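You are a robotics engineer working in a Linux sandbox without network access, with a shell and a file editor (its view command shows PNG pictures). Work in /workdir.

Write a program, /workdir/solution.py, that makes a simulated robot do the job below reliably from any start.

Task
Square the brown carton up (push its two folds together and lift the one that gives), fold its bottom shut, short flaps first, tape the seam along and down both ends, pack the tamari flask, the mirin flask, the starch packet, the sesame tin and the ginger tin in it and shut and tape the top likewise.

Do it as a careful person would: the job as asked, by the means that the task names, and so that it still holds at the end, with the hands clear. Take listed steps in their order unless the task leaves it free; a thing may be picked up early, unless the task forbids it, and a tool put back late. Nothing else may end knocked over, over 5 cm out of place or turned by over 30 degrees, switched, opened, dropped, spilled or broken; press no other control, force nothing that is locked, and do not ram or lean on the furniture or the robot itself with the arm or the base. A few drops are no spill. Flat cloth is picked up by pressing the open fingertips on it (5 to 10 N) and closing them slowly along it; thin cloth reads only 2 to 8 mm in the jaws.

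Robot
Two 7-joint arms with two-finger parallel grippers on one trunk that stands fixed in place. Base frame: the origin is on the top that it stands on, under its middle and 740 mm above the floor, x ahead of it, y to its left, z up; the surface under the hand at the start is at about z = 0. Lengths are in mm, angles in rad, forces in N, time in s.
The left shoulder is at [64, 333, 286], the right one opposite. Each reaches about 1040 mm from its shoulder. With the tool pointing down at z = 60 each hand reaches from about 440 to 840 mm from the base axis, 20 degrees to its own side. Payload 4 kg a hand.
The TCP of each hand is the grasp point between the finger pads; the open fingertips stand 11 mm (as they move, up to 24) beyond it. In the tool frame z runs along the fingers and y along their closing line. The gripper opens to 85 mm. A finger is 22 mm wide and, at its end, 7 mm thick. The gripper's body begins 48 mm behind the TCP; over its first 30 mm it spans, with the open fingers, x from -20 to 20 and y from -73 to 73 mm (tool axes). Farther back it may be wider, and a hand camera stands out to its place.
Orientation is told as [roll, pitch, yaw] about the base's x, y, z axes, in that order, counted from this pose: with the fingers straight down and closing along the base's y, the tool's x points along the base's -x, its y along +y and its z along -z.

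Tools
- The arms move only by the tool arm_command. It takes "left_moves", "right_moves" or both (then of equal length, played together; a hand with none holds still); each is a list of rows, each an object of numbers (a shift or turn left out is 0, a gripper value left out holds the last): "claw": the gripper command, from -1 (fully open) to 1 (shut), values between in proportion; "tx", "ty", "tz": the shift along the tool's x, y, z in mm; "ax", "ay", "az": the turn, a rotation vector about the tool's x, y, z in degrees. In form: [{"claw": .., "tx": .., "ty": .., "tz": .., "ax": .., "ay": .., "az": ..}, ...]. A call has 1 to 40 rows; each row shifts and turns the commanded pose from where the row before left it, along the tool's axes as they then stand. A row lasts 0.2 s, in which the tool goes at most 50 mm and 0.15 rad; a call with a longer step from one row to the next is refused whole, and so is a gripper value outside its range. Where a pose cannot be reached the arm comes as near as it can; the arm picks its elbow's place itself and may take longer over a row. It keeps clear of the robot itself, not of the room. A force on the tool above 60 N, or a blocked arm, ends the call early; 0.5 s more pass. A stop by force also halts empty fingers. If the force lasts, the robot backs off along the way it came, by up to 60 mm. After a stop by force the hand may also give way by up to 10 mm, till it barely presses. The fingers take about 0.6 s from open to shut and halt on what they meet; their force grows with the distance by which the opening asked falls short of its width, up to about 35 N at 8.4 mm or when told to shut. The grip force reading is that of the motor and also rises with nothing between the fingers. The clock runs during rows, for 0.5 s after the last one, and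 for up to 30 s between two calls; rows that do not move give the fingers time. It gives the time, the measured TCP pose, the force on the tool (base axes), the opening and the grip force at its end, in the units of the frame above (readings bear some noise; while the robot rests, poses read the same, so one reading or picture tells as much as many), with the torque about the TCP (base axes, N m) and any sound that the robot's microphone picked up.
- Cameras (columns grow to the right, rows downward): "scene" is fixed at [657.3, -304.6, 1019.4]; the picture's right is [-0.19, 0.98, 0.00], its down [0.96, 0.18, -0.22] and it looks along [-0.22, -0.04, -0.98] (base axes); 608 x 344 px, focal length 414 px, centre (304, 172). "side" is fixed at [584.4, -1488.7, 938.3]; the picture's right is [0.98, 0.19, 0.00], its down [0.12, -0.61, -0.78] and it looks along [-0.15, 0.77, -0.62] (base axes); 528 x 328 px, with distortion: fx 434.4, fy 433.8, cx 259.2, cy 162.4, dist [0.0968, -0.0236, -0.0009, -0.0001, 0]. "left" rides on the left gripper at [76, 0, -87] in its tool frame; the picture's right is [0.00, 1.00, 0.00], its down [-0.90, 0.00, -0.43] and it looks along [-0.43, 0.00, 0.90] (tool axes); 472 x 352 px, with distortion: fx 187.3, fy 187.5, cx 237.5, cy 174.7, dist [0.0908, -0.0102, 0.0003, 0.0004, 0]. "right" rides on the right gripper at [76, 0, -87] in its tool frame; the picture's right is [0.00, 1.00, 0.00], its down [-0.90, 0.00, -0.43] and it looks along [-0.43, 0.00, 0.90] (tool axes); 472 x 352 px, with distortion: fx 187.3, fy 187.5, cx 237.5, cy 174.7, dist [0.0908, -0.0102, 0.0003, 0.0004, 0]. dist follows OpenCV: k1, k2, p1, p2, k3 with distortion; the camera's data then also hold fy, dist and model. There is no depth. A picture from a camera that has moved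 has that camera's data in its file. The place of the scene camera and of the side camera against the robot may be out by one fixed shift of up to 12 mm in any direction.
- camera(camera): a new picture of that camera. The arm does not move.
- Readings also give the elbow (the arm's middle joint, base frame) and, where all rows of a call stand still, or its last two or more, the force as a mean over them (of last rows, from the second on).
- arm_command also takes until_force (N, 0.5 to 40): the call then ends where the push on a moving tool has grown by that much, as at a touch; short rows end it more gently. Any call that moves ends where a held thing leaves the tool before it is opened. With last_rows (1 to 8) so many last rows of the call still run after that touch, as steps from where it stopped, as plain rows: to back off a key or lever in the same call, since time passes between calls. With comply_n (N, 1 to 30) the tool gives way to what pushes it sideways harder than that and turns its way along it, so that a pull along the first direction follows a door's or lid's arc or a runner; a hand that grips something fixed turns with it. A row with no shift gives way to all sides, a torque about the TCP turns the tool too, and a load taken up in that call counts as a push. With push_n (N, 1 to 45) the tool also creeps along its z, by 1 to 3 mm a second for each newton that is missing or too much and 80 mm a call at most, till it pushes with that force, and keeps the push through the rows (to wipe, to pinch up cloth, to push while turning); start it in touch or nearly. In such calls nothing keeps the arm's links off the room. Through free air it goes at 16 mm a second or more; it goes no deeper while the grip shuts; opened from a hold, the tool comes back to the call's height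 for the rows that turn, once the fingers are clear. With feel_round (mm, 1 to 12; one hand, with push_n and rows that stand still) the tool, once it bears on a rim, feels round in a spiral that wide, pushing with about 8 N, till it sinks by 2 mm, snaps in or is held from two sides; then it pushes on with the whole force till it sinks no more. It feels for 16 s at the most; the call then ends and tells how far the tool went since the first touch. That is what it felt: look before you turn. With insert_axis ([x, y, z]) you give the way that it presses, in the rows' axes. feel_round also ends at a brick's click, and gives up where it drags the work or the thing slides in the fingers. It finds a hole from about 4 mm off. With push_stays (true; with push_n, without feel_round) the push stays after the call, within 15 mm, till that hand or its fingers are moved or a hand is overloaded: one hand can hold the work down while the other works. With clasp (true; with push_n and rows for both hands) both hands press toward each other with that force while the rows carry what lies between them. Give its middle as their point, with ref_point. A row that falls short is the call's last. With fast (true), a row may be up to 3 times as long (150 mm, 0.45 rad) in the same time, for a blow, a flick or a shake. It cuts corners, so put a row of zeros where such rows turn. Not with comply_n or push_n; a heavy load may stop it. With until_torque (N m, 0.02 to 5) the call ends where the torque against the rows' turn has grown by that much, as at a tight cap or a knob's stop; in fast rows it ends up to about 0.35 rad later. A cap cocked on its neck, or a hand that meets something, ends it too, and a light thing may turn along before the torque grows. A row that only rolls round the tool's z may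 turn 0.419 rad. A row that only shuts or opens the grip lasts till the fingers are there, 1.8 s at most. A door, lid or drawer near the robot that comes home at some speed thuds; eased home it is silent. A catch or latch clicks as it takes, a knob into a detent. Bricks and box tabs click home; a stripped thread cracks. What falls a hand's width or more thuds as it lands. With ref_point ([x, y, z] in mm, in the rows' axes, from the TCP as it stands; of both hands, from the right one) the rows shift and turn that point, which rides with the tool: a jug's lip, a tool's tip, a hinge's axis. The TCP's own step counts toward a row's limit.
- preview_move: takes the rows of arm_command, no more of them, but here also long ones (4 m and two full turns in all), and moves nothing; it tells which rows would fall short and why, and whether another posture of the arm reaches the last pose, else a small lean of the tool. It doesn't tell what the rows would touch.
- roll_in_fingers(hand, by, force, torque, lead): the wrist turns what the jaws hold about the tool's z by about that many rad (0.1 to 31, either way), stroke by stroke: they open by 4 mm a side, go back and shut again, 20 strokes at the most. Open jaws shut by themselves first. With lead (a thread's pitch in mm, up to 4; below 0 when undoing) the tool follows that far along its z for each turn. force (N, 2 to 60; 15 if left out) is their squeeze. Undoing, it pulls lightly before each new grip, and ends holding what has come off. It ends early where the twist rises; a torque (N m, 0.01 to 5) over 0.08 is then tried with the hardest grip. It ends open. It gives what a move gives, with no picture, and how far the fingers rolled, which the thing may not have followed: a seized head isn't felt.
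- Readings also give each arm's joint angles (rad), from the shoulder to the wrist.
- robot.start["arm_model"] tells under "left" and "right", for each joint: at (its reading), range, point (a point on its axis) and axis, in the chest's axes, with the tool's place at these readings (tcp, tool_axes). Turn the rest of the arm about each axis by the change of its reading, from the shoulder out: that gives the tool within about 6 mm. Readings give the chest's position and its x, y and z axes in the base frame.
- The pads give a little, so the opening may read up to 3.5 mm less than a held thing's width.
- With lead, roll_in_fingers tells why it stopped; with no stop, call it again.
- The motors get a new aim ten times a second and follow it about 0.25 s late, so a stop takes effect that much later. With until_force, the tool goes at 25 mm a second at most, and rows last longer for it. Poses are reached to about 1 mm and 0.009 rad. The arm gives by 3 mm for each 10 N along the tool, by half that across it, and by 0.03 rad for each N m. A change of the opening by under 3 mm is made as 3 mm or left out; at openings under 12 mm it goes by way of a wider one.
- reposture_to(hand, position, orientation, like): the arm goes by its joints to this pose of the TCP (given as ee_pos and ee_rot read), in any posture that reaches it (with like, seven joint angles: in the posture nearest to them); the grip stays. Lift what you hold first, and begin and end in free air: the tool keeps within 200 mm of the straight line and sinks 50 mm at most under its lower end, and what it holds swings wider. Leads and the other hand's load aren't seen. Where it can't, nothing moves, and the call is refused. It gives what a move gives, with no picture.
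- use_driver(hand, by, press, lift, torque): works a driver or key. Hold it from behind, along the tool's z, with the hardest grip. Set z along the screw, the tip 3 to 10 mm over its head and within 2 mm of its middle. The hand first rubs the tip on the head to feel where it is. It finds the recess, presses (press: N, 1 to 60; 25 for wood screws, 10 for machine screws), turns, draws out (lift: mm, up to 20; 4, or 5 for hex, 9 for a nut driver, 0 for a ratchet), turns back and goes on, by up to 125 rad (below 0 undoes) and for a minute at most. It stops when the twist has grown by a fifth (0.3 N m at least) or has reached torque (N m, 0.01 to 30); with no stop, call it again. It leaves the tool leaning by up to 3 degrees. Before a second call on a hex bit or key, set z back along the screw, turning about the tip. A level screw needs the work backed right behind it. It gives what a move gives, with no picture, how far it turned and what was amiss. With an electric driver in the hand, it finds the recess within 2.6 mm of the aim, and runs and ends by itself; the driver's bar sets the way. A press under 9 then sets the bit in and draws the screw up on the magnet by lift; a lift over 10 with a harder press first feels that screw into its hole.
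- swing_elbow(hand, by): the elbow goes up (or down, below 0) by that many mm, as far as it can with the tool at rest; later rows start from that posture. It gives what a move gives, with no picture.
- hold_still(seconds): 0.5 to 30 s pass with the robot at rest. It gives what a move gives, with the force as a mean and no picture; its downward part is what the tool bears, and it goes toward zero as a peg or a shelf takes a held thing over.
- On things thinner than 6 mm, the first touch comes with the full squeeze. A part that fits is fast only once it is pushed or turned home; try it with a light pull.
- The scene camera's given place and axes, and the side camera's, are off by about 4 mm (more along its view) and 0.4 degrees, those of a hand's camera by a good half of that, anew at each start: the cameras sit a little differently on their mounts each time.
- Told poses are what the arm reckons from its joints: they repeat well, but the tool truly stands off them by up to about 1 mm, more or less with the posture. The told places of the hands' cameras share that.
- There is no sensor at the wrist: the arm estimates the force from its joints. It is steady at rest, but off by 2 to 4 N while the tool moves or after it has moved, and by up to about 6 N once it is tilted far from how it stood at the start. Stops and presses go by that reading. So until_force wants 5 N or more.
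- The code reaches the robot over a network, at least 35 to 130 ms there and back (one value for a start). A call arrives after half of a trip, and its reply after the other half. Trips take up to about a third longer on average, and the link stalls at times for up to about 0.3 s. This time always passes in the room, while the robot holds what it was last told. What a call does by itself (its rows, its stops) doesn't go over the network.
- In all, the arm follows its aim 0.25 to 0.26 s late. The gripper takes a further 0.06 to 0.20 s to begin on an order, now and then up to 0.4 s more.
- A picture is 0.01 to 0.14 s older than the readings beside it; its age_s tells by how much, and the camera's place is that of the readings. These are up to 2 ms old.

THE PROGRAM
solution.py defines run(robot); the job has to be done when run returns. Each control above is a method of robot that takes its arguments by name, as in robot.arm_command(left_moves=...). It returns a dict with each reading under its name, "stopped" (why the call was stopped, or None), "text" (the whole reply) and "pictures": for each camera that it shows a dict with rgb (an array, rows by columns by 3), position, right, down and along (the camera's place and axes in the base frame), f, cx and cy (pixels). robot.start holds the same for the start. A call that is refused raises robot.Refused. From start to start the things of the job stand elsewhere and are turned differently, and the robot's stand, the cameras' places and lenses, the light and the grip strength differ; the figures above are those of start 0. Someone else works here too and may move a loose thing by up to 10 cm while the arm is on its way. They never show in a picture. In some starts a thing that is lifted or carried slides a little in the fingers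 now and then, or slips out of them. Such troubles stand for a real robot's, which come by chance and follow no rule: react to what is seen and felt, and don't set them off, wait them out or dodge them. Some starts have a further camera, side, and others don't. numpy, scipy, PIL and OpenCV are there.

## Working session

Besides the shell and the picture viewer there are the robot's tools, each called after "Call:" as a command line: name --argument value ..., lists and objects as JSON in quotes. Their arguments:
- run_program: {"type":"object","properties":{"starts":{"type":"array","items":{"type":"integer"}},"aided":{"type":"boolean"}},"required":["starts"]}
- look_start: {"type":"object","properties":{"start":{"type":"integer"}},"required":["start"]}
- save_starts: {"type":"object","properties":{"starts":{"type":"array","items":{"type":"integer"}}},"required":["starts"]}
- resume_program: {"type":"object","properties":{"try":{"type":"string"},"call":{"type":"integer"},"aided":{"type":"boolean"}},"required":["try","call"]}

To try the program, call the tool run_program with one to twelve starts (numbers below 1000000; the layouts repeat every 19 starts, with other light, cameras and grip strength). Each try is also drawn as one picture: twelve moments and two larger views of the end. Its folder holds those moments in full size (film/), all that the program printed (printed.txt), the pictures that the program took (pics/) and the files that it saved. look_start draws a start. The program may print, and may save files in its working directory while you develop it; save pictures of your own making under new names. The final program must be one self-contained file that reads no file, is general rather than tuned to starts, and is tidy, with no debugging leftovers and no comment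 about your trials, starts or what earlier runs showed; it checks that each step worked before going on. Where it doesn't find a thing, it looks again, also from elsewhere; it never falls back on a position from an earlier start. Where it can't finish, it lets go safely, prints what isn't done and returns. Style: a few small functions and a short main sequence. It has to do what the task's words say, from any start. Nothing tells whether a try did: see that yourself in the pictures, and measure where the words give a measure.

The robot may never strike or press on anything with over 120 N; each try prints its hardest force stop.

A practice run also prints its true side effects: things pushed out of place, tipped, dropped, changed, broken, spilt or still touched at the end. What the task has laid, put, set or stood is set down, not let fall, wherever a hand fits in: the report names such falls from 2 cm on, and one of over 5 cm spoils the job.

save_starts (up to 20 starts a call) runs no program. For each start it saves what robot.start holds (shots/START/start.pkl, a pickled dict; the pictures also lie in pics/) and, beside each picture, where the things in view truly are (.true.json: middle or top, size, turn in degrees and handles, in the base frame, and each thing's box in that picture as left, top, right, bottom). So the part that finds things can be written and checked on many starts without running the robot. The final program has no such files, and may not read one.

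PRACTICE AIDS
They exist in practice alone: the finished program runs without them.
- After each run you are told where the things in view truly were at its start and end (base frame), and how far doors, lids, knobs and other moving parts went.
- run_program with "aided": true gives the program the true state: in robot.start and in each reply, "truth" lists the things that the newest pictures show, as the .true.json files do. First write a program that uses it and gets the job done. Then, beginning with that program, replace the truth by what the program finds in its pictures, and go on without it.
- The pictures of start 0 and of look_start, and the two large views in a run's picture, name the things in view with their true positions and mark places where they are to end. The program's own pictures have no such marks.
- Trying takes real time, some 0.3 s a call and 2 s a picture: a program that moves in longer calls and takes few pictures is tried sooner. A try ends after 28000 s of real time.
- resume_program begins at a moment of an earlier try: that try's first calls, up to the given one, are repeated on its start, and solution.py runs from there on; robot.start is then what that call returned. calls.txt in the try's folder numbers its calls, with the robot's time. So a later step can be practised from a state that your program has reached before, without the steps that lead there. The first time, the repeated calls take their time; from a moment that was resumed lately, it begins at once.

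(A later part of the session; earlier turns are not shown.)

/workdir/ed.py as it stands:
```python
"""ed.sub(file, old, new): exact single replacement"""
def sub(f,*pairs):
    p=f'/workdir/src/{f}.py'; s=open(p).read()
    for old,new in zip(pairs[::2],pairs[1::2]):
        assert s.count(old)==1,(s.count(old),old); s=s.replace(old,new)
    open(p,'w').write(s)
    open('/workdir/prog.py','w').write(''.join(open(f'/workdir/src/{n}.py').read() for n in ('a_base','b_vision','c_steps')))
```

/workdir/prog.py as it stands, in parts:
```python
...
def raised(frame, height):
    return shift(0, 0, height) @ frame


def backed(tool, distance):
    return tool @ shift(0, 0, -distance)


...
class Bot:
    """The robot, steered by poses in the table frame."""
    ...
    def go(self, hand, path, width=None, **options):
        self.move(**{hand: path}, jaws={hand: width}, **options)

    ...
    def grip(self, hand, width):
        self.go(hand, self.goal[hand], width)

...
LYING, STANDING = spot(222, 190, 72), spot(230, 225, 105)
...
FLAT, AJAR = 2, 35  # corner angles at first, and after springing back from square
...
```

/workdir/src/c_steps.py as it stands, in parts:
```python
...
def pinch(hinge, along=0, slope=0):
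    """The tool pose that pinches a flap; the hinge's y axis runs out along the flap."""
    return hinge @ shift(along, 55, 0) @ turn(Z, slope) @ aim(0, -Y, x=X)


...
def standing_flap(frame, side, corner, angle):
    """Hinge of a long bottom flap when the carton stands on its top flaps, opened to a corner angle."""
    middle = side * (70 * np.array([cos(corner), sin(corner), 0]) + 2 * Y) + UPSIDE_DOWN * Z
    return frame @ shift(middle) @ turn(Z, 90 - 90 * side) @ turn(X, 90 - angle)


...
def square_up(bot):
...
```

```bash
cd /workdir; sed -n 360,720p src/c_steps.py
```

```text
def press_long_flaps(bot):
    """Hold down long flaps that are already more than half shut."""
    bot.travel(L, on_seam(bot.box, -20, 72, 110))
    bot.go(L, on_seam(bot.box, -55, 0, 70))
    bot.go(L, on_seam(bot.box, -55, 0, -5), step=8, wait=2)


# ---------------------------------------------------------------- taping
# The gun's frame lies under its middle, x from the handle to the roller, z along the roll's axle.

ROLLER = np.array([142, -50.5, 29])
GUN_GRASP = shift(-55, -17, 25.5) @ turn(Y, -39) @ DOWN
GUN_AT_HAND = spot(950, -25, 90)
GUN_AIRBORNE = spot(800, -20, 90, 171) @ GUN_GRASP
TAIL = 46  # how far the tape runs down each end


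def at_hand(gun):
    return reaches(R, gun @ GUN_GRASP, backed(gun @ GUN_GRASP, 60))


def slide_gun(bot, goal):
    """Press two fingertips on the roll and slide the gun over the table."""
    def on_roll(frame, z):
        attitude = slant(-90, np.clip((frame[0, 3] - 930) / 5, 15, 52))
        return touch(frame, attitude, [38, -12, 54 + z], width=70)

    def hover(frame):
        return toward_shoulder(on_roll(frame, 130))

    bot.grip(R, 85)
    gun = close_in(bot, 'tape gun', hover)
    bot.homes.setdefault('tape gun', gun)
    if near(gun, goal, 15, 10):
        return
    bot.go(R, on_roll(gun, 15), 70)
    bot.go(R, on_roll(gun, -10), step=6, wait=2)
    bot.go(R, [on_roll(blend(gun, goal, share), -10) for share in np.linspace(0, 1, 16)], step=15, wait=2)
    bot.go(R, hover(goal), 85)
    bot.places['tape gun'] = goal
    check(near(close_in(bot, 'tape gun', hover), goal, 20, 15), 'the tape gun did not slide into place')


def fetch_gun(bot):
    """Take the gun by its handle, after sliding it nearer if it lies too far out for that."""
    def hover(frame):
        return toward_shoulder(raised(backed(frame @ GUN_GRASP, 60), 70))

    if 'tape gun' not in bot.places:
        survey(bot, 'tape gun')
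    if not at_hand(bot.places['tape gun']):
        slide_gun(bot, GUN_AT_HAND)
    bot.grip(R, 85)
    gun = close_in(bot, 'tape gun', hover)
    check(at_hand(gun), 'the tape gun lies out of reach')
    bot.go(R, backed(gun @ GUN_GRASP, 60), 55)
    bot.feel(R, gun @ GUN_GRASP)
    bot.grip(R, 0)
    check(18 < bot.width(R) < 27, 'the handle of the tape gun is not between the fingers')
    bot.carrying = 'tape gun'
    bot.homes.setdefault('tape gun', bot.places.pop('tape gun'))
    bot.go(R, raised(bot.goal[R], 20), step=10)
    bot.go(R, GUN_AIRBORNE)
    gun_grasp(bot)


def gun_grasp(bot, last=None):
    """The tool's pose in the frame of the gun that it holds; the last one if the gun is not made out."""
    gun = locate_held_gun(bot.look(R), bot.tool(R) @ inv(GUN_GRASP))
    grasp = last if gun is None else inv(gun) @ bot.tool(R)
    check(grasp is not None and bot.width(R) > 18, 'the tape gun slipped in the fingers')
    return grasp


def stow_gun(bot):
    """Lay the gun down where it came from, or as near to that as the hand reaches."""
    if bot.carrying != 'tape gun':
        return
    place = bot.homes['tape gun'] if at_hand(bot.homes['tape gun']) else GUN_AT_HAND
    bot.goal[R] = bot.tool(R)
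    if bot.goal[R][0, 3] < 520:
        bot.go(R, pose([520, 40, 300], blend(bot.goal[R], GUN_AIRBORNE, .4)[:3, :3]))
    bot.go(R, GUN_AIRBORNE)
    grasp = place @ gun_grasp(bot, GUN_GRASP)
    bot.go(R, raised(grasp, 25))
    bot.feel(R, raised(grasp, -3), step=3)
    bot.carrying, bot.places['tape gun'] = None, place
    bot.grip(R, 55)
    bot.go(R, [backed(grasp, 60), toward_shoulder(raised(backed(grasp, 60), 120))])


def run_tape(bot):
    """Roll the tape up the far end, along the seam and down the near end, and cut it off."""
    def gun(x, z, slope):
        """The gun with its roller at x and z from the middle of the top, its handle raised by slope."""
        return box.frame @ shift(x, 0, box.top + z) @ turn(Y, slope) @ aim(0, -Y, x=X) @ shift(-ROLLER)

    def roll(*stations, step=5, **options):
        path = []
        for a, b in zip(stations, stations[1:]):
            count = int(max(np.hypot(b[0] - a[0], b[1] - a[1]) / step, abs(b[2] - a[2]) / 2)) + 1
            path += [gun(*station) @ grasp for station in np.linspace(a, b, count + 1)[1:]]
        bot.go(R, path, **options)

    box, hold = bot.box, partial(on_seam, bot.box)
    ready = gun(125, 60, 80) @ GUN_GRASP
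    bot.go(R, [pose([420, 120, 380], blend(bot.goal[R], ready, .7)[:3, :3]), ready])
    grasp = gun_grasp(bot)
    roll((125, 60, 80), (127, 30, 82), (127, -TAIL, 82), step=20)
    roll((127, -TAIL, 82), (102, -TAIL, 82), step=3, wait=2)
    roll((102, -TAIL, 82), (102, -6, 82), (101, 4, 82), (97, 10, 82), (86, 10, 82), (80, 5, 82), (60, 4, 80))
    bot.go(L, [hold(-55, 0, 30), hold(40, 105, 70)], 85)
    grasp = gun_grasp(bot, grasp)
    roll((60, 4, 80), (-15, -1, 55))
    grasp = gun_grasp(bot, grasp)
    roll((-15, -1, 55), (-90, -4, 30.5))
    bot.go(L, [hold(45, 0, 30), hold(45, 0, -7)], step=15)
    roll((-90, -4, 30.5), (-132, -3, 30), step=4)
    box = box._replace(frame=box.frame @ shift(0, 6, 0))  # pressing turns the gun aside in the jaws
    roll((-132, -3, 30), (-132, -14, 30), (-122, -14, 30), step=4)
    press = dict(push_n=7, insert_axis=(box.frame[:3, 0] @ bot.goal[R][:3, :3]).tolist())
    bot.go(R, bot.goal[R], wait=7, **press)
    bot.go(R, raised(bot.goal[R], 14 - TAIL), step=4, **press)
    x, _, z = at(inv(box.frame) @ bot.goal[R] @ inv(grasp), ROLLER) - box.top * Z
    roll((x, z, 30), (x, z, 54))
    roll((x, z, 54), (x - 40, z, 54), (-170, 60, 50), step=20)
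    bot.box = bot.box._replace(bare=48)
    bot.go(L, hold(45, 40, 150), 85)


def seal(bot):
    """Fold the upper flaps, short ones first, and tape the seam."""
    if max(bot.box.flaps) < 15:
        shove(bot, WORK)
    if min(bot.box.flaps[:2]) < 45:
        fold_short_flaps(bot)
    (fold_long_flaps if min(bot.box.flaps[2:]) < 45 else press_long_flaps)(bot)
    check(min(find_box(bot, [R], flaps=(90,) * 4).flaps[2:]) > 75, 'a long flap is not shut')
    retry(fetch_gun, bot, hands=[R])
    run_tape(bot)
    retry(stow_gun, bot, hands=[R])
    box = find_box(bot)
    bot.travel(R, box.frame @ watch([-205, -80, box.top + 130], [-100, 0, box.top - 30], -Z, 15))
    check(min(box.flaps[2:]) > 65 and is_taped([bot.look(hand) for hand in HANDS], box),
          'the tape does not hold the seam')


def return_gun(bot):
    retry(slide_gun, bot, bot.homes['tape gun'], hands=[R])


# ---------------------------------------------------------------- turning over and packing

Good = namedtuple('Good', 'size slot attitude sidestep')
GOODS = {'tamari flask': Good((108, 33, 33), (72, -8, 8), lean(-25, 0, 90), 0),
         'mirin flask': Good((108, 33, 33), (34, -8, 8), lean(0, 0, 90), 12),
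         'starch packet': Good((75, 45, 36), (-63, -8, 8), lean(25, 0, 90), 0),
         'sesame tin': Good((45, 45, 38), (-16, 33, 4), lean(0, -20, 0), 0),
         'ginger tin': Good((43, 43, 40), (-16, -33, 4), lean(0, 20, 0), 0)}
BACK_OF_TABLE = shift(800, 190, 0) @ turn(X, -27) @ shift(0, 50, 0), (720, 100, 300)


def turn_over(bot):
    """Clasp the carton between the left fingertips and the open right hand, and roll it over them."""
    def hands(middle, left_lean, right_lean, roll, off):
        edge = np.sign(90 - right_lean) * 10 * (1 - sin(right_lean))
        return (touch(middle, lean(-20, left_lean, 90), [0, 74 + off, -10 * sin(left_lean)], Y),
                touch(middle @ turn(Y, roll), lean(0, -right_lean, 90), [0, -74 - off, edge], -Y, 60))

    def follow(*stations, off=-4, **options):
        path = [stations[0]]
        for a, b in zip(stations, stations[1:]):
            change = np.subtract(b[1:], a[1:])
            count = int(max(gap(a[0], b[0])[0] / 25, *np.abs(change) / 5)) + 1
            path += [(blend(a[0], b[0], share), *a[1:] + share * change)
                     for share in np.linspace(0, 1, count + 1)[1:]]
        bot.move(*zip(*[hands(*station, off) for station in path]), **options)

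    start, aloft, end = raised(bot.box.frame, 89), spot(295, 110, 68, 205), raised(LANDING, 80)
    bot.grip_both(0, 60)
    for hand, tool, height in zip(HANDS, hands(start, 20, 17, 0, 15), (110, 150)):
        bot.travel(hand, raised(tool, height))
    follow((start, 20, 17, 0), off=15)
    follow((start, 20, 17, 0), step=4, wait=2)
    follow((start, 20, 17, 0), (raised(start, 60), 20, 17, 0),
           (blend(raised(start, 110), aloft, .7), 22, 30, 0), (aloft, 34, 65, 25))
    follow((aloft, 34, 65, 25), (aloft, 34, 90, 90), (aloft, 34, 115, 155))
    follow((aloft, 34, 115, 155), (blend(aloft, end, .3), 26, 140, 180), (raised(end, 15), 20, 155, 180))
    follow((end, 20, 155, 180), step=4, wait=1)
    follow((end, 20, 155, 180), off=20, step=10)
    follow((raised(end, 130), 20, 155, 180), off=20)
    bot.box = Box(LANDING, UPRIGHT, (0, 0, 0, 0))
    find_box(bot)


def bend_long_flaps(bot, path, outcome):
    """Lead the fingertips along mirrored paths of points and normals, to leave the flaps at an angle."""
    def stroke(side):
        attitude, mirror = lean(-12 * (side > 0), 11 * side, 90 + 90 * side), np.array([1, side, 1])
        return [touch(bot.box.frame, attitude, point * mirror, normal * mirror) for point, normal in path]

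    left, right = stroke(1), stroke(-1)
    bot.grip_both(0, 0)
    bot.travel(R, right[0])
    bot.travel(L, left[0])
    bot.move(left[1:-2], right[1:-2], step=12, wait=5)
    bot.move(left[-2:], right[-2:], step=20)
    box = find_box(bot, flaps=(*bot.box.flaps[:2], outcome, outcome))
    check(max(abs(flap - outcome) for flap in box.flaps[2:]) < 18, 'a long flap did not bend')


def splay(bot):
    """Bend the long flaps outward, out of the packing hand's way."""
    def inside(angle, radius=52, off=2):
        normal = np.array([0, -cos(angle), sin(angle)])
        return [0, 72 + radius * sin(angle), 98 + radius * cos(angle)] + off * normal, normal

    sweep = map(inside, [*range(0, 106, 7), 105, 105, 105, *range(91, 34, -14)])
    bend_long_flaps(bot, [inside(0, 110, 8), inside(0, 52, 8), *sweep, inside(35, 130)], -52)


def unsplay(bot):
    """Stand the long flaps up again."""
    def outside(angle, off=0, up=0):
        return np.array([0, 74 + 72 * sin(angle) + off, 80 + 72 * cos(angle) + up]), Y

    sweep = map(outside, np.linspace(62, 0, 10))
    path = [outside(62, 14, 90), outside(62, 14), *sweep, outside(0, 15), outside(0, 15, 60)]
    bend_long_flaps(bot, path, -16)


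def choose_grasp(name, frame, blocks):
    """The most upright grasp across a good that the arm reaches and that keeps clear of the blocks."""
    def drawback(choice):
        pitch, tool = choice
        room = clearance(R, tool, width + 20, blocks)
        return abs(pitch) / 8 + max(0, 10 - room) / 3 + abs(posture(R, tool)[6]) / 10

    length, width, height = GOODS[name].size
    choices = [(pitch, backed(frame @ spot(0, 0, yaw, height - 18) @ turn(Y, pitch) @ DOWN, tip(width)))
               for yaw in range(0, 360, 180 if length > width else 30) for pitch in range(-32, 33, 8)]
    choices = [(pitch, tool) for pitch, tool in choices
               if reaches(R, tool, backed(tool, 50), raised(tool, 110))]
    check(choices, f'the {name} lies out of reach')
    return min(choices, key=drawback)[1]


def pick(bot, name):
    """Lift a good; gives the frame in which it lay and the tool's pose in that frame."""
    blocks = [(bot.places[other], GOODS[other].size) for other in GOODS
              if other != name and other in bot.places]
    blocks += [(bot.box.frame, (218, 282, 150)), BACK_OF_TABLE]
    width = GOODS[name].size[1]
    bot.grip(R, 85)
    frame = close_in(bot, name, lambda frame: raised(choose_grasp(name, frame, blocks), 110))
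    grasp = choose_grasp(name, frame, blocks)
    bot.go(R, backed(grasp, 50), width + 20)
    bot.feel(R, grasp)
    check(near(bot.goal[R], grasp, 6, 5), f'the fingers met something on the way to the {name}')
    bot.grip(R, 0)
    check(abs(bot.width(R) - width) < 6, f'the {name} is not between the fingers')
    bot.carrying = name
    del bot.places[name]
    bot.go(R, raised(grasp, 80))
    bot.travel(R, raised(grasp, 210))
    return frame, inv(frame) @ grasp


def set_down(bot, name, tool):
    width = GOODS[name].size[1]
    bot.feel(R, raised(tool, -1), step=4)
    check(bot.width(R) > width - 6, f'the {name} slipped out of the fingers')
    bot.carrying = None
    bot.grip(R, width + 7)
    bot.go(R, backed(bot.goal[R], 30), step=8)
    bot.go(R, backed(bot.goal[R], 170))


def put(bot, name, origin, grasp):
    """Lower the good onto its slot, the hand leaning away from the nearest wall."""
    def tool(aside=0):
        block = np.multiply(size, np.argwhere(np.ones((2, 2, 2))) - [.5, .5, 0])
        corners = at(attitude @ inv(grasp), block)
        foot = *corners[:, :2].mean(axis=0), corners[:, 2].min()
        return bot.box.frame @ shift(np.subtract(slot, foot) - aside * X) @ attitude

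    size, slot, attitude, sidestep = GOODS[name]
    bot.travel(R, backed(tool(sidestep), 215))
    views = [bot.look(hand) for hand in HANDS]
    bot.box = bot.box._replace(frame=(locate_box(views, bot.box) or bot.box).frame)
    slide = slide_in_jaws(views[1], name, bot.tool(R), grasp)
    grasp = grasp @ shift(-slide, 0, 0)
    if abs(slide) > 21:
        bot.travel(R, raised(origin @ grasp, 210))
        bot.go(R, raised(origin @ grasp, 50))
        set_down(bot, name, origin @ grasp)
        bot.places[name] = origin
        raise Trouble(f'the {name} slid in the fingers')
    bot.go(R, [backed(tool(sidestep), 200), backed(tool(sidestep), 50)], step=25)
    if sidestep:
        bot.feel(R, backed(tool(sidestep), 4))
    set_down(bot, name, tool())


def is_packed(bot, name, doubt=0):
    bot.travel(R, bot.box.frame @ watch([0, 10, 330], [0, 0, 0], Y, 10))
    return locate([bot.look(R)], name, raised(bot.box.frame, 8), 80, 180, doubt) is not None


def pack_good(bot, name):
    """Pack a good, unless it was lost from sight and turns out to lie in the carton."""
    bot.travel(L, REST)
    if name in bot.places or not is_packed(bot, name):
        put(bot, name, *pick(bot, name))
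        check(is_packed(bot, name, .12), f'the {name} is not in the carton')


def pack(bot):
    survey(bot, *GOODS)
    nearest = min(bot.places[name][0, 3] for name in GOODS)
    retry(shove, bot, spot(np.clip(nearest - 210, 185, 265), 175, 85))
    retry(splay, bot)
    for name in GOODS:
        retry(pack_good, bot, name)
    find_box(bot)
    retry(unsplay, bot)


# ---------------------------------------------------------------- the job

STAGES = (('squaring the carton up', square_up),
          ('shutting and taping its bottom', partial(retry, seal)),
          ('turning it over', turn_over),
          ('packing it', pack),
          ('shutting and taping its top', partial(retry, seal)),
          ('putting the tape gun back', return_gun))


def run(robot):
    bot = Bot(robot)
    for index, (_, stage) in enumerate(STAGES):
        try:
            stage(bot)
        except Trouble as trouble:
            print(f'Stopped: {trouble}. Not done:', ', '.join(name for name, _ in STAGES[index:]) + '.')
            with suppress(Trouble):
                back_off(bot)
            return
    print('The carton is packed and taped shut.')
```

```bash
cd /workdir; cat dev.py; cat solution.py; ls runs | tail -15
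```

```text
"""logging, and the true state in place of chosen seeing functions"""
import sys, pickle, os, numpy as np, cv2, traceback
import prog as P
from prog import *
import util
np.set_printoptions(precision=1,suppress=True,linewidth=250)
WATCH={}; RUN=[]; N=[0]; LOG=[None]; BOT=[None]
def log(*a):
    print(*a,file=LOG[0],flush=True)
def where():
    f=[l for l in traceback.extract_stack() if l.filename.endswith('prog.py') and l.name not in ('call','move','go','grip','grip_both','travel','look','run','<listcomp>','feel','close_on_flap','roll','follow','reposture','find_carton','<lambda>')]
    return f'{f[-1].name}:{f[-1].lineno}' if f else ''
def xyy(F): return None if F is None else np.array([F[0,3],F[1,3],np.degrees(np.arctan2(F[1,0],F[0,0]))])
def tframe(t,name):
    if name=='carton':
        c=t.get('brown carton inside')
        return c and BASE@spot(*c['top'][:2],c['yaw'])@shift(70,42,0)
    c=t.get('red tape gun' if name=='tape gun' else name)
    return c and BASE@spot(*c['centre'][:2],c['yaw'])
def merged(views):
    t={}
    for v in views: t.update(v.truth)
    return t
def tbox(t,box):
    expected,top,flaps=box[:3]
    c=t.get('brown carton inside')
    if not c: return None
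    y0=xyy(expected)[2]; F=spot(*at(BASE,c['top'])[:2],y0+(c['yaw']+45-y0+90)%180-90); a=list(flaps); known=[0]*4
    for n,v in t.items():
        if n.endswith('flap'):
            p=at(inv(F)@BASE,v['pivot'])
            if p[2]>top-20: i=(0 if p[0]>0 else 1) if abs(p[0])>80 else (2 if p[1]>0 else 3); a[i]=v['now']; known[i]=1
    b=box._replace(frame=F,flaps=tuple(a)); tbox.known=known; return b
def rough_gun(p):
    im=util.rect(p,inv(BASE),850,1300,-250,250,res=2,z=54).astype(float); b,g,r=im.transpose(2,0,1)
    m=((r>1.45*g)&(abs(g-b)<.22*r)&(r>90)).astype(np.uint8); d=cv2.distanceTransform(m,cv2.DIST_L2,3); i,j=np.unravel_index(d.argmax(),d.shape)
    return spot(850+2*j+10,250-2*i-38,90)
def t_search_table(views,names):
    t=merged(views); o={n:tframe(t,n) for n in names}
    if 'tape gun' in names and o['tape gun'] is None: o['tape gun']=rough_gun(views[0].picture)
    return {n:f for n,f in o.items() if f is not None}
def t_locate(views,name,*a): return tframe(merged(views),name)
def t_locate_held_gun(view,expected):
    t=view.truth.get('red tape gun')
    if not t: return None
    tool=expected@GUN_GRASP; return tool@inv(t_gun_grasp(view,tool))
def t_locate_box(views,expected): return tbox(merged(views),expected)
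def gun_hand(x,z,a): return shift(x,-17,z)@turn(Y,-a)@DOWN
def t_gun_grasp(view,tool):
    t=view.truth.get('red tape gun')
    if not t: return GUN_GRASP
    c,k=at(inv(tool)@BASE,[t['centre'],t['handles'][0]]); d=c-k; a=np.degrees(np.arctan2(d[2],d[0])); e=-at(gun_hand(0,0,a),c); return gun_hand(e[0],e[2]+29,a)
def t_is_taped(*a): return True
def t_is_inside(*a): return True
def brief(r):
    if isinstance(r,dict): return {k:brief(v) for k,v in r.items()}
    if isinstance(r,Box): return f'{xyy(r.frame)} {np.round(r.flaps)}'
    if isinstance(r,np.ndarray) and r.shape==(4,4): return f'{xyy(r)}' if abs(r[2,2]-1)<1e-6 else f'{r[:3,3]} a{np.degrees(np.arctan2(r[0,2],-r[2,2])):.1f}'
    return r
def carton(t):
    c=t.get('brown carton')
    return '' if not c else f"[{at(BASE,c['centre'])} yaw {c['yaw']+45} tilt {c['tilt']} "+' '.join(''.join(w[0] for w in n.split()[2:])+'=%.0f'%v['now'] for n,v in sorted(t.items()) if 'now' in v and 'carton' in n)+']'
def t_slide_in_jaws(view,name,tool,grasp):
    t=view.truth.get(name)
    return t and at(inv(tool)@BASE,t['centre'])-at(inv(grasp),[0,0,GOODS[name].size[2]/2])
SEE=('locate','locate_box','locate_held_gun','is_taped','slide_in_jaws')
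def plain(a):
    if isinstance(a,P.View): return dict(picture=a.picture,truth=a.truth,camera=a.name,hands=a.hands,mount=a.mount)
    if isinstance(a,Box): return dict(box=tuple(a))
    return [plain(x) for x in a] if isinstance(a,list) else a
def install(truthful=SEE):
    if hasattr(P,'_orig'): return
    P._orig=1; LOG[0]=open('log.txt','w'); os.makedirs('see',exist_ok=True)
    call=Bot.call
    def logged(s,control,**k):
        BOT[0]=s; w=where()
        try: r=call(s,control,**k)
        except Trouble as e: log(w,'TROUBLE',e); raise
        hs=[h for h in HANDS if h+'_moves' in k or k.get('hand')==h]; st=s.state; N[0]+=1
        log(f"#{N[0]} {st['t']:.0f}s {w}",*[f"{h[0].upper()}{s.tool(h)[:3,3].round()} e{gap(s.tool(h),s.goal[h])[0]*(control=='arm_command'):.0f} F{s.force(h)} w{s.width(h):.1f}" for h in hs],*[l for l in st['text'].split('\n') if l.startswith('heard')],r or '')
        if r: print(f"#{N[0]}",w,r)
        if w.split(':')[0] in WATCH and control=='arm_command':
            v=s.look(WATCH[w.split(':')[0]]); cv2.imwrite(f'w{N[0]-1:03d}.png',v.picture['rgb'][:,:,::-1]); log('        ',carton(v.truth))
        pickle.dump({k:v for k,v in st.items() if k!='pictures'},open('end.state','wb'))
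        return r
    Bot.call=logged
    def look(s,camera):
        r=s.robot.camera(camera=camera); N[0]+=1; hs=[(s.tool(h),s.width(h)) for h in HANDS]; v=P.View(r['pictures'][camera],hs,s.mounts.get(camera,0)); v.hands=hs; v.mount=s.mounts.get(camera,0)
        v.picture=r['pictures'][camera]; v.truth={t['name']:t for t in r.get('truth',[])}; v.name=camera; v.jaws=s.width(camera) if camera in HANDS else None; return v
    Bot.look=look
    init=Bot.__init__
    def init2(s,robot):
        if RUN:
            real=P.mount_error,P.View; P.mount_error=P.View=lambda *a:0; robot.start['pictures']={L:0,R:0,**robot.start.get('pictures',{})}
            init(s,robot); P.mount_error,P.View=real; s.mounts=pickle.load(open(f'/workdir/runs/{RUN[0]}/mounts.pkl','rb'))
        else: init(s,robot); log('   mounts',*s.mounts.values(),np.round(P.NOTE[-2:],2)*100)
        pickle.dump(s.mounts,open('mounts.pkl','wb'))
    Bot.__init__=init2
    def wrap(name):
        own=getattr(P,name,None); true=globals()['t_'+name]
        def f(*a):
            w=where(); views=a[0] if isinstance(a[0],list) else [a[0]]; t=merged(views)
            r=(true if name in truthful else own)(*a)
            pickle.dump(dict(fn=name,where=w,args=[plain(x) for x in a],result=plain(r)),open(f'see/{N[0]:03d}_{name}.pkl','wb'))
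            T=true(*a) if t else None; note='q%.2f'%np.ravel(P.NOTE[-1])[0] if name not in truthful and hasattr(P,'NOTE') else ''
            if name=='locate_held_gun': tool=a[1]@GUN_GRASP; o=[g is not None and brief(inv(g)@tool) for g in (r,T)]
            elif name=='locate_box': o=[brief(r),T and r and f'err {xyy(inv(T.frame)@r.frame)} {np.round(np.subtract(r.flaps,T.flaps)*tbox.known)}',carton(t)]
            elif name=='locate': o=[a[1],brief(r),T is not None and r is not None and f'err {xyy(inv(T)@r)}',carton(t) if a[1]=='carton' else '']
            elif name=='slide_in_jaws': o=[a[1],r,np.array(P.NOTE[-1][1:]),'true',T]
            else: o=[np.round(np.multiply(P.NOTE[-3:],100)),r,carton(t)]
            log(f'   #{N[0]} {w} {name}',note,*o)
            if w.startswith('is_packed') and name=='locate': F=BOT[0].box.frame; log('      ',[(n[:3],at(inv(F)@BASE,t[n]['centre']).round().tolist(),t[n].get('tilt')) for n in GOODS if n in t and np.abs(at(inv(F)@BASE,t[n]['centre'])).max()<110])
            return r
        setattr(P,name,f)
    for n in SEE: wrap(n)
    def chk(good,complaint):
        if not good: log('TROUBLE',where(),complaint); raise Trouble(complaint)
    P.check=chk
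def go(robot,main=None,truthful=()):
    install(truthful)
    try: (main or P.run)(robot); print('done')
    except Trouble as e: w=[f'{l.name}:{l.lineno}' for l in traceback.extract_tb(e.__traceback__) if l.filename.endswith('prog.py')]; print('TROUBLE',e,w); log('TROUBLE',e,w)
import sys; sys.path.insert(0,'/workdir')
import dev, prog as P, numpy as np, cv2
from prog import *
def state(bot,tag,cam='right',save=False):
    v=bot.look(cam); t=v.truth; T=dev.tbox(t,bot.box); B=bot.box.frame
    g=t.get('red tape gun'); s=''
    if g and T:
        c,k=at(inv(T.frame)@BASE,[g['centre'],g['handles'][0]]); d=c-k; a=np.degrees(np.arctan2(-d[2],d[0]))+9.8
        r=c-bot.box.top*Z+142*np.array([cos(a),0,-sin(a)])-50.5*np.array([sin(a),0,cos(a)]); s=f'r{r.round()} a{a:.0f}'
    print(tag,'box',T and dev.xyy(inv(B)@T.frame)[:2].round(),s,'FR',(bot.force(R)@B[:3,:3]+3*Z)[::2].round(),'FL',(bot.force(L)@B[:3,:3])[::2].round(),f'w{bot.width(R):.0f}',*[l[7:] for l in bot.state['text'].split('\n') if l.startswith('heard')])
    if save: cv2.imwrite(f'x_{tag}.png',v.picture['rgb'][:,:,::-1])
def main(robot):
    bot=Bot(robot); bot.mounts['side']=0
    dev.WATCH.update({n:'side' for n in ('push_folds','take_carton','carry_carton','stand_carton','set_corners')})
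    square_up(bot)
def run(robot): dev.go(robot,main)
083_start239
083_start240
083_start241
083_start242
083_start243
083_start244
083_start245
083_start246
083_start247
084_start228
085_start228
086_start228
087_start228
088_start228
089_start9
```

```bash
cd /workdir; cut -c1-210 runs/089_start9/log.txt | grep -v "^#.*reposture" | tail -90
```

```text
#15 46s raise_flap:757 R[776. -28.  30.] e6 F[ 1.4 -2.8  8.9] w78.7 
#16 48s raise_flap:758 R[778. -30.  34.] e11 F[ 3.  -7.8 16.1] w66.5 
#17 50s raise_flap:759 R[774.   0.  52.] e11 F[-1.3 -0.5 16.5] w64.2 
#18 52s raise_flap:761 R[771.  -7.  57.] e1 F[ 1.8 -1.2  1.3] w85.1 
#19 54s raise_flap:763 R[774. -31. 169.] e1 F[0.9 1.2 0.2] w85.1 
   #20 close_in:649 locate q0.26 carton [702.8  48.7   7. ] err [ 0.6 -0.2  0. ] [[631.4  40.3   2. ] yaw 7.0 tilt 0 bbf=-28 btf=0 bw=178 fbf=0 lbf=0 lw=2 rbf=0 rtf=0]
#21 56s take_carton:781 R[774. -32. 169.] e0 F[-0.3  0.4  1.6] w28.1 
         [[631.4  40.3   2. ] yaw 7.0 tilt 0 bbf=-28 btf=0 bw=178 fbf=0 lbf=0 rbf=0 rtf=0 rw=2]
#23 59s take_carton:782 R[789. -77. 131.] e0 F[2.3 0.8 0.1] w28.1 
#24 60s take_carton:783 R[789. -76.  62.] e1 F[ 1.6 -0.8  1.3] w28.1 
         [[631.4  40.3   2. ] yaw 7.0 tilt 0 bbf=-28 bw=178 fbf=0 lbf=0 lw=2 rbf=0 rtf=0 rw=2]
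#26 61s take_carton:784 R[784. -38.  38.] e0 F[ 2.1 -0.4 -0.1] w28.1 
         [[631.4  40.3   2. ] yaw 7.0 tilt 0 bbf=-28 btf=0 bw=178 fbf=0 lbf=0 rbf=0 rtf=0 rw=2]
#28 63s take_carton:785 R[784. -38.  38.] e0 F[ 1.8 -0.1 -0.1] w3.4 
         [[631.4  40.3   2. ] yaw 7.0 tilt 0 bbf=-30 btf=0 bw=178 fbf=0 lbf=0 rbf=0 rtf=0 rw=2]
#30 65s take_carton:792 R[777.  10. 311.] e1 F[ 0.2 -0.8 -0.6] w3.4 
         [[637.1  -3.5 205. ] yaw 7.0 tilt 67 bbf=-22 btf=0 bw=175 fbf=0 lbf=0 lw=5 rbf=0 rtf=0 rw=5]
#32 67s carry_carton:799 R[ 680. -120.  310.] e0 F[ 0.7  0.3 -0.4] w3.4 
#33 69s carry_carton:799 R[520.  20. 310.] e0 F[-0.7 -0.   0.2] w3.4 
#34 72s carry_carton:799 R[330. 180. 310.] e0 F[ 2.5 -0.1 -0.2] w3.4 
#35 76s carry_carton:800 R[320. 232. 205.] e0 F[ 0.4 -1.3 -1.5] w3.4 
#36 79s carry_carton:801 R[319. 231.  56.] e1 F[ 1.3 -0.3  3. ] w3.4 
         [[198.  121.6   3. ] yaw 72.0 tilt 1 bbf=-53 btf=-1 bw=178 fbf=0 ftf=1 lbf=0 ltf=-1 lw=2 rbf=0]
#38 80s fetch_carton:812 R[320. 231.  55.] e1 F[ 0.8 -1.   1.3] w24.7 
#39 82s fetch_carton:813 R[353. 221. 205.] e1 F[ 1.6 -2.  -0.2] w24.7 
#40 84s push_folds:827 R[352. 221. 205.] e0 F[ 0.5 -1.2 -0.2] w84.7 
         [[185.3 125.9   2. ] yaw 74.0 tilt 0 bbf=-28 btf=-1 bw=178 fbf=0 ftf=1 lbf=0 lw=2 rbf=0]
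#42 91s push_folds:827 R[341. 101. 368.] e0 F[ 1.5 -0.8  0.8] w84.7 
#43 91s push_folds:827 L[-30. 270. 400.] e0 F[ 1.2 -0.8 -1.2] w85.1 
         [[185.3 125.9   2. ] yaw 74.0 tilt 0 bbf=-28 btf=-1 bw=178 fbf=0 ftf=1 lbf=0 ltf=-1 lw=2 rbf=0]
#45 94s push_folds:827 L[177. 255. 369.] e0 F[-0.4 -0.   2.3] w85.1 
   #47 push_folds:827 locate q-0.03 carton [205.  192.4  73.5] err [-1.  -0.1 -0.5] [[185.3 125.9   2. ] yaw 74.0 tilt 0 bbf=-28 btf=-1 bw=178 fbf=0 ftf=1 lbf=0 ltf=-1 lw=2 rbf=0]
#48 96s push_folds:828 L[177. 255. 369.] e1 F[-0.3 -0.   2. ] w0.0 R[341. 101. 368.] e0 F[0.7 0.3 1.1] w0.0 
         [[185.3 125.9   2. ] yaw 74.0 tilt 0 bbf=-28 btf=-1 bw=178 fbf=0 ftf=1 lbf=0 ltf=-1 lw=2 rbf=0]
#50 106s push_folds:830 L[151.  10. 156.] e0 F[ 0.5 -0.2  1. ] w0.0 
#51 119s push_folds:830 R[258. 374. 159.] e0 F[-1.1 -0.8 -0.2] w0.0 
#52 120s push_folds:831 L[151.  10.  51.] e0 F[-0.8 -0.1  1.8] w0.0 R[259. 374.  54.] e0 F[ 1.6 -0.2  1.2] w0.0 
         [[185.3 125.9   2. ] yaw 74.0 tilt 0 bbf=-28 btf=-1 bw=178 fbf=0 ftf=1 lbf=0 ltf=-1 lw=2 rbf=0]
#54 124s push_folds:832 L[154.  21.  28.] e16 F[ -7.5 -23.8  -1. ] w0.0 R[257. 364.  53.] e21 F[ 8.5 25.2  2.2] w0.0 
         [[186.7 127.3   3. ] yaw 74.0 tilt 1 bbf=-28 btf=-1 bw=167 ftf=1 lbf=0 ltf=-1 lw=13 rbf=0 rw=13]
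#56 132s push_folds:833 L[152.  12.  28.] e1 F[-0.3 -0.1 -1.9] w0.0 R[215. 225. 166.] e0 F[0.5 2.5 1.6] w0.0 
         [[186.  129.4   9. ] yaw 75.0 tilt 4 bbf=-28 btf=-1 bw=83 lbf=0 ltf=-1 lw=97 rbf=0 rtf=1 rw=97]
#58 136s push_folds:834 L[148.   1.  28.] e1 F[0.7 0.7 0.8] w0.0 R[254. 355. 105.] e1 F[0.7 1.3 0.6] w0.0 
         [[186.7 128.7   2. ] yaw 74.0 tilt 0 bbf=-28 btf=-1 bw=139 lbf=0 ltf=-1 lw=41 rbf=0 rtf=1 rw=41]
#60 137s push_folds:835 L[148.   2. 158.] e1 F[-0.   0.1  0. ] w0.0 R[253. 355. 237.] e1 F[ 0.8 -0.5 -1.6] w0.0 
         [[186.7 128.7   2. ] yaw 74.0 tilt 0 bbf=-28 btf=-1 bw=139 ftf=1 lbf=0 ltf=-1 lw=41 rbf=0 rw=41]
#62 145s push_folds:836 L[-30. 270. 400.] e0 F[ 1.9 -0.5  0.5] w0.0 
#63 146s take_carton:781 R[253. 355. 236.] e1 F[ 0.8 -0.5 -1.6] w44.8 
         [[186.7 128.7   2. ] yaw 74.0 tilt 0 bbf=-28 btf=-1 bw=139 fbf=0 ftf=1 lw=41 rbf=0 rtf=1 rw=41]
#65 152s take_carton:782 R[335. 158. 207.] e0 F[ 1.2 -1.5 -0.2] w44.8 
#66 153s take_carton:783 R[335. 159. 136.] e1 F[ 1.6  0.9 -1.2] w44.8 
         [[186.7 128.7   2. ] yaw 74.0 tilt 0 bbf=-28 btf=-1 bw=139 fbf=0 lbf=0 lw=41 rbf=0 rtf=1 rw=41]
#68 154s take_carton:784 R[298. 169. 114.] e1 F[ 0.3 -0.1  0.6] w44.8 
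         [[186.7 128.7   2. ] yaw 74.0 tilt 0 bbf=-28 btf=-1 bw=139 fbf=0 lbf=0 ltf=-1 lw=41 rbf=0 rw=41]
#70 156s take_carton:785 R[298. 169. 114.] e0 F[0.5 0.2 0.6] w3.4 
         [[188.1 123.    2. ] yaw 73.0 tilt 0 bbf=-30 btf=-1 bw=143 fbf=0 lbf=0 lw=37 rbf=0 rtf=1 rw=37]
#72 158s take_carton:792 R[253. 183. 310.] e0 F[ 1.7 -0.8 -0.7] w3.4 
         [[314.  111.7 168. ] yaw 74.0 tilt 64 bbf=-26 btf=-1 bw=129 fbf=0 lbf=0 lw=51 rbf=0 rtf=1 rw=51]
#74 163s carry_carton:799 R[240. 200. 310.] e0 F[ 0.5 -0.6 -1. ] w3.4 
#75 166s carry_carton:800 R[300. 225. 277.] e0 F[ 0.9  0.5 -1.1] w3.4 
#76 168s carry_carton:801 R[300. 226. 217.] e1 F[ 1.1 -0.6 -2.8] w3.4 
         [[154.9 241.1 124. ] yaw -75.0 tilt 89 bbf=-28 btf=-1 bw=129 fbf=0 lbf=0 lw=51 rbf=0 rtf=1 rw=51]
#78 169s stand_carton:845 R[300. 226. 217.] e0 F[ 1.5  0.1 -0.9] w12.9 
         [[155.6 239.  119. ] yaw -73.0 tilt 90 bbf=-28 btf=-1 bw=129 fbf=0 lbf=0 lw=51 rbf=0 rtf=1 rw=51]
#80 170s stand_carton:846 R[310. 187. 218.] e0 F[ 0.6 -0.8 -1. ] w12.9 
         [[156.3 238.3 119. ] yaw -74.0 tilt 90 bbf=-28 btf=-1 bw=130 fbf=0 lbf=0 lw=50 rbf=0 rtf=1 rw=50]
#82 172s stand_carton:847 R[310. 187. 217.] e0 F[ 0.6 -1.8 -0.7] w3.4 
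         [[154.1 239.  120. ] yaw -75.0 tilt 90 bbf=-28 btf=-1 bw=130 fbf=0 lbf=0 lw=50 rbf=0 rtf=1 rw=50]
#84 173s set_corners:857 L[-30. 270. 400.] e1 F[ 1.8 -0.2  0.5] w60.4 
         [[154.1 239.  120. ] yaw -75.0 tilt 90 bbf=-28 btf=-1 bw=130 fbf=0 lbf=0 lw=50 rbf=0 rtf=1 rw=50]
#86 175s set_corners:858 L[192. 201. 284.] e0 F[-0.1  0.4  0.4] w60.4 
#87 177s set_corners:859 L[192. 202. 224.] e1 F[-0.6 -0.8  2.8] w60.4 
         [[154.1 239.  120. ] yaw -75.0 tilt 90 bbf=-28 btf=-1 bw=130 fbf=0 ftf=1 lbf=0 lw=50 rbf=0 rw=50]
#89 178s set_corners:860 L[190. 204. 223.] e3 F[-4.9  2.7  2.8] w3.4 
         [[171.8 262.3 120. ] yaw -74.0 tilt 90 bbf=-27 btf=-1 bw=142 fbf=1 lbf=-2 lw=38 rbf=0 rtf=1 rw=38]
#91 184s set_corners:861 L[209. 100. 224.] e4 F[-1.3  8.5  1.1] w3.4 R[291. 290. 217.] e3 F[ 1.  -6.9  1. ] w3.4 
         
#93 187s set_corners:862 L[176. 138. 224.] e0 F[ 1.8 -1.6  1.1] w3.4 R[324. 250. 217.] e0 F[-0.5  0.5  0.7] w3.4 
         [[162.6 198.  120. ] yaw -75.0 tilt 90 bbf=-28 btf=-1 bw=86 fbf=-2 ftf=-0 lbf=-2 lw=94 rbf=0 rw=94]
#95 190s set_corners:863 L[220.  47. 224.] e1 F[-1.1  1.4  1.7] w3.4 R[335. 194. 217.] e1 F[ 1.5 -0.5  1.3] w3.4 
         [[192.3 101.8 120. ] yaw -60.0 tilt 90 bbf=-28 btf=0 bw=86 fbf=-2 ftf=0 lbf=-2 lw=94 rbf=0 rw=94]
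#97 192s set_corners:866 L[220.  47. 224.] e1 F[-0.2  1.3  0.7] w20.1 R[335. 194. 217.] e0 F[ 1.3 -0.4  1.4] w20.1 
         [[191.6 101.1 119. ] yaw -60.0 tilt 90 bbf=-28 btf=0 bw=88 fbf=-1 ftf=0 lbf=-1 lw=92 rbf=0 rw=92]
#99 194s set_corners:867 L[217.  46. 294.] e1 F[ 0.7 -0.1 -0.7] w20.1 R[363. 210. 280.] e0 F[-0.4 -1.   0. ] w20.1 
         [[191.6 101.1 119. ] yaw -60.0 tilt 90 bbf=-28 btf=0 bw=88 fbf=-1 ftf=0 lbf=-1 lw=92 rbf=0 rw=92]
#101 195s find_box:673 R[363. 210. 279.] e0 F[-0.5 -1.2  0. ] w84.7 
#102 198s find_box:673 R[341. 101. 369.] e0 F[ 2.1 -1.7  0.4] w84.7 
#103 200s find_box:673 L[217.  46. 293.] e1 F[ 0.5 -0.4 -0.8] w85.1 
#104 203s find_box:673 L[177. 254. 370.] e0 F[ 1.1 -0.3 -0.5] w85.1 
   #106 find_box:673 locate_box q0.55 [252.8 138.9 119.9] [ -2   2  -2 -28] err [ 1.7 -0.6 -0.1] [-1.  2. -1.  0.] [[191.6 101.1 119. ] yaw -60.0 tilt 90 bbf=-28 bw=88 fbf=-1 lbf=-1 ltf=-1 lw=92 rbf=0 rtf=1 rw=
```

```bash
cd /workdir; cat > e_tmp.py <<'E'
from ed import sub
sub('c_steps',
"FLAT, AJAR = 2, 35  # corner angles at first, and after springing back from square",
"FLAT, AJAR, SPRUNG = 2, 39, 49  # corner angles at first, and once squared: lying, and hanging free",
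"""    bot.grip(R, 25)
    bot.go(R, [backed(bot.goal[R], 40), raised(backed(bot.goal[R], 60), 100)], step=20)""",
"""    bot.grip(R, 55)
    bot.go(R, [backed(bot.goal[R], 40), raised(backed(bot.goal[R], 60), 100)], step=20)""",
"hinge = standing_flap(STANDING, -1, AJAR, 28)","hinge = standing_flap(STANDING, -1, SPRUNG, 28)",
"""grasp = pinch(standing_flap(STANDING, 1, AJAR, 0), -70)
    bot.grip(L, 60)""","""grasp = pinch(standing_flap(STANDING, 1, SPRUNG, 0), -70)
    bot.grip(L, 70)""",
"np.linspace(AJAR, 135, 15)","np.linspace(SPRUNG, 135, 13)")
E
python3 e_tmp.py; cat /tmp/head.py - > solution.py <<'E'
def main(robot):
    bot=Bot(robot)
    square_up(bot)
def run(robot): dev.go(robot,main)
E
```

```text
(no output)
```

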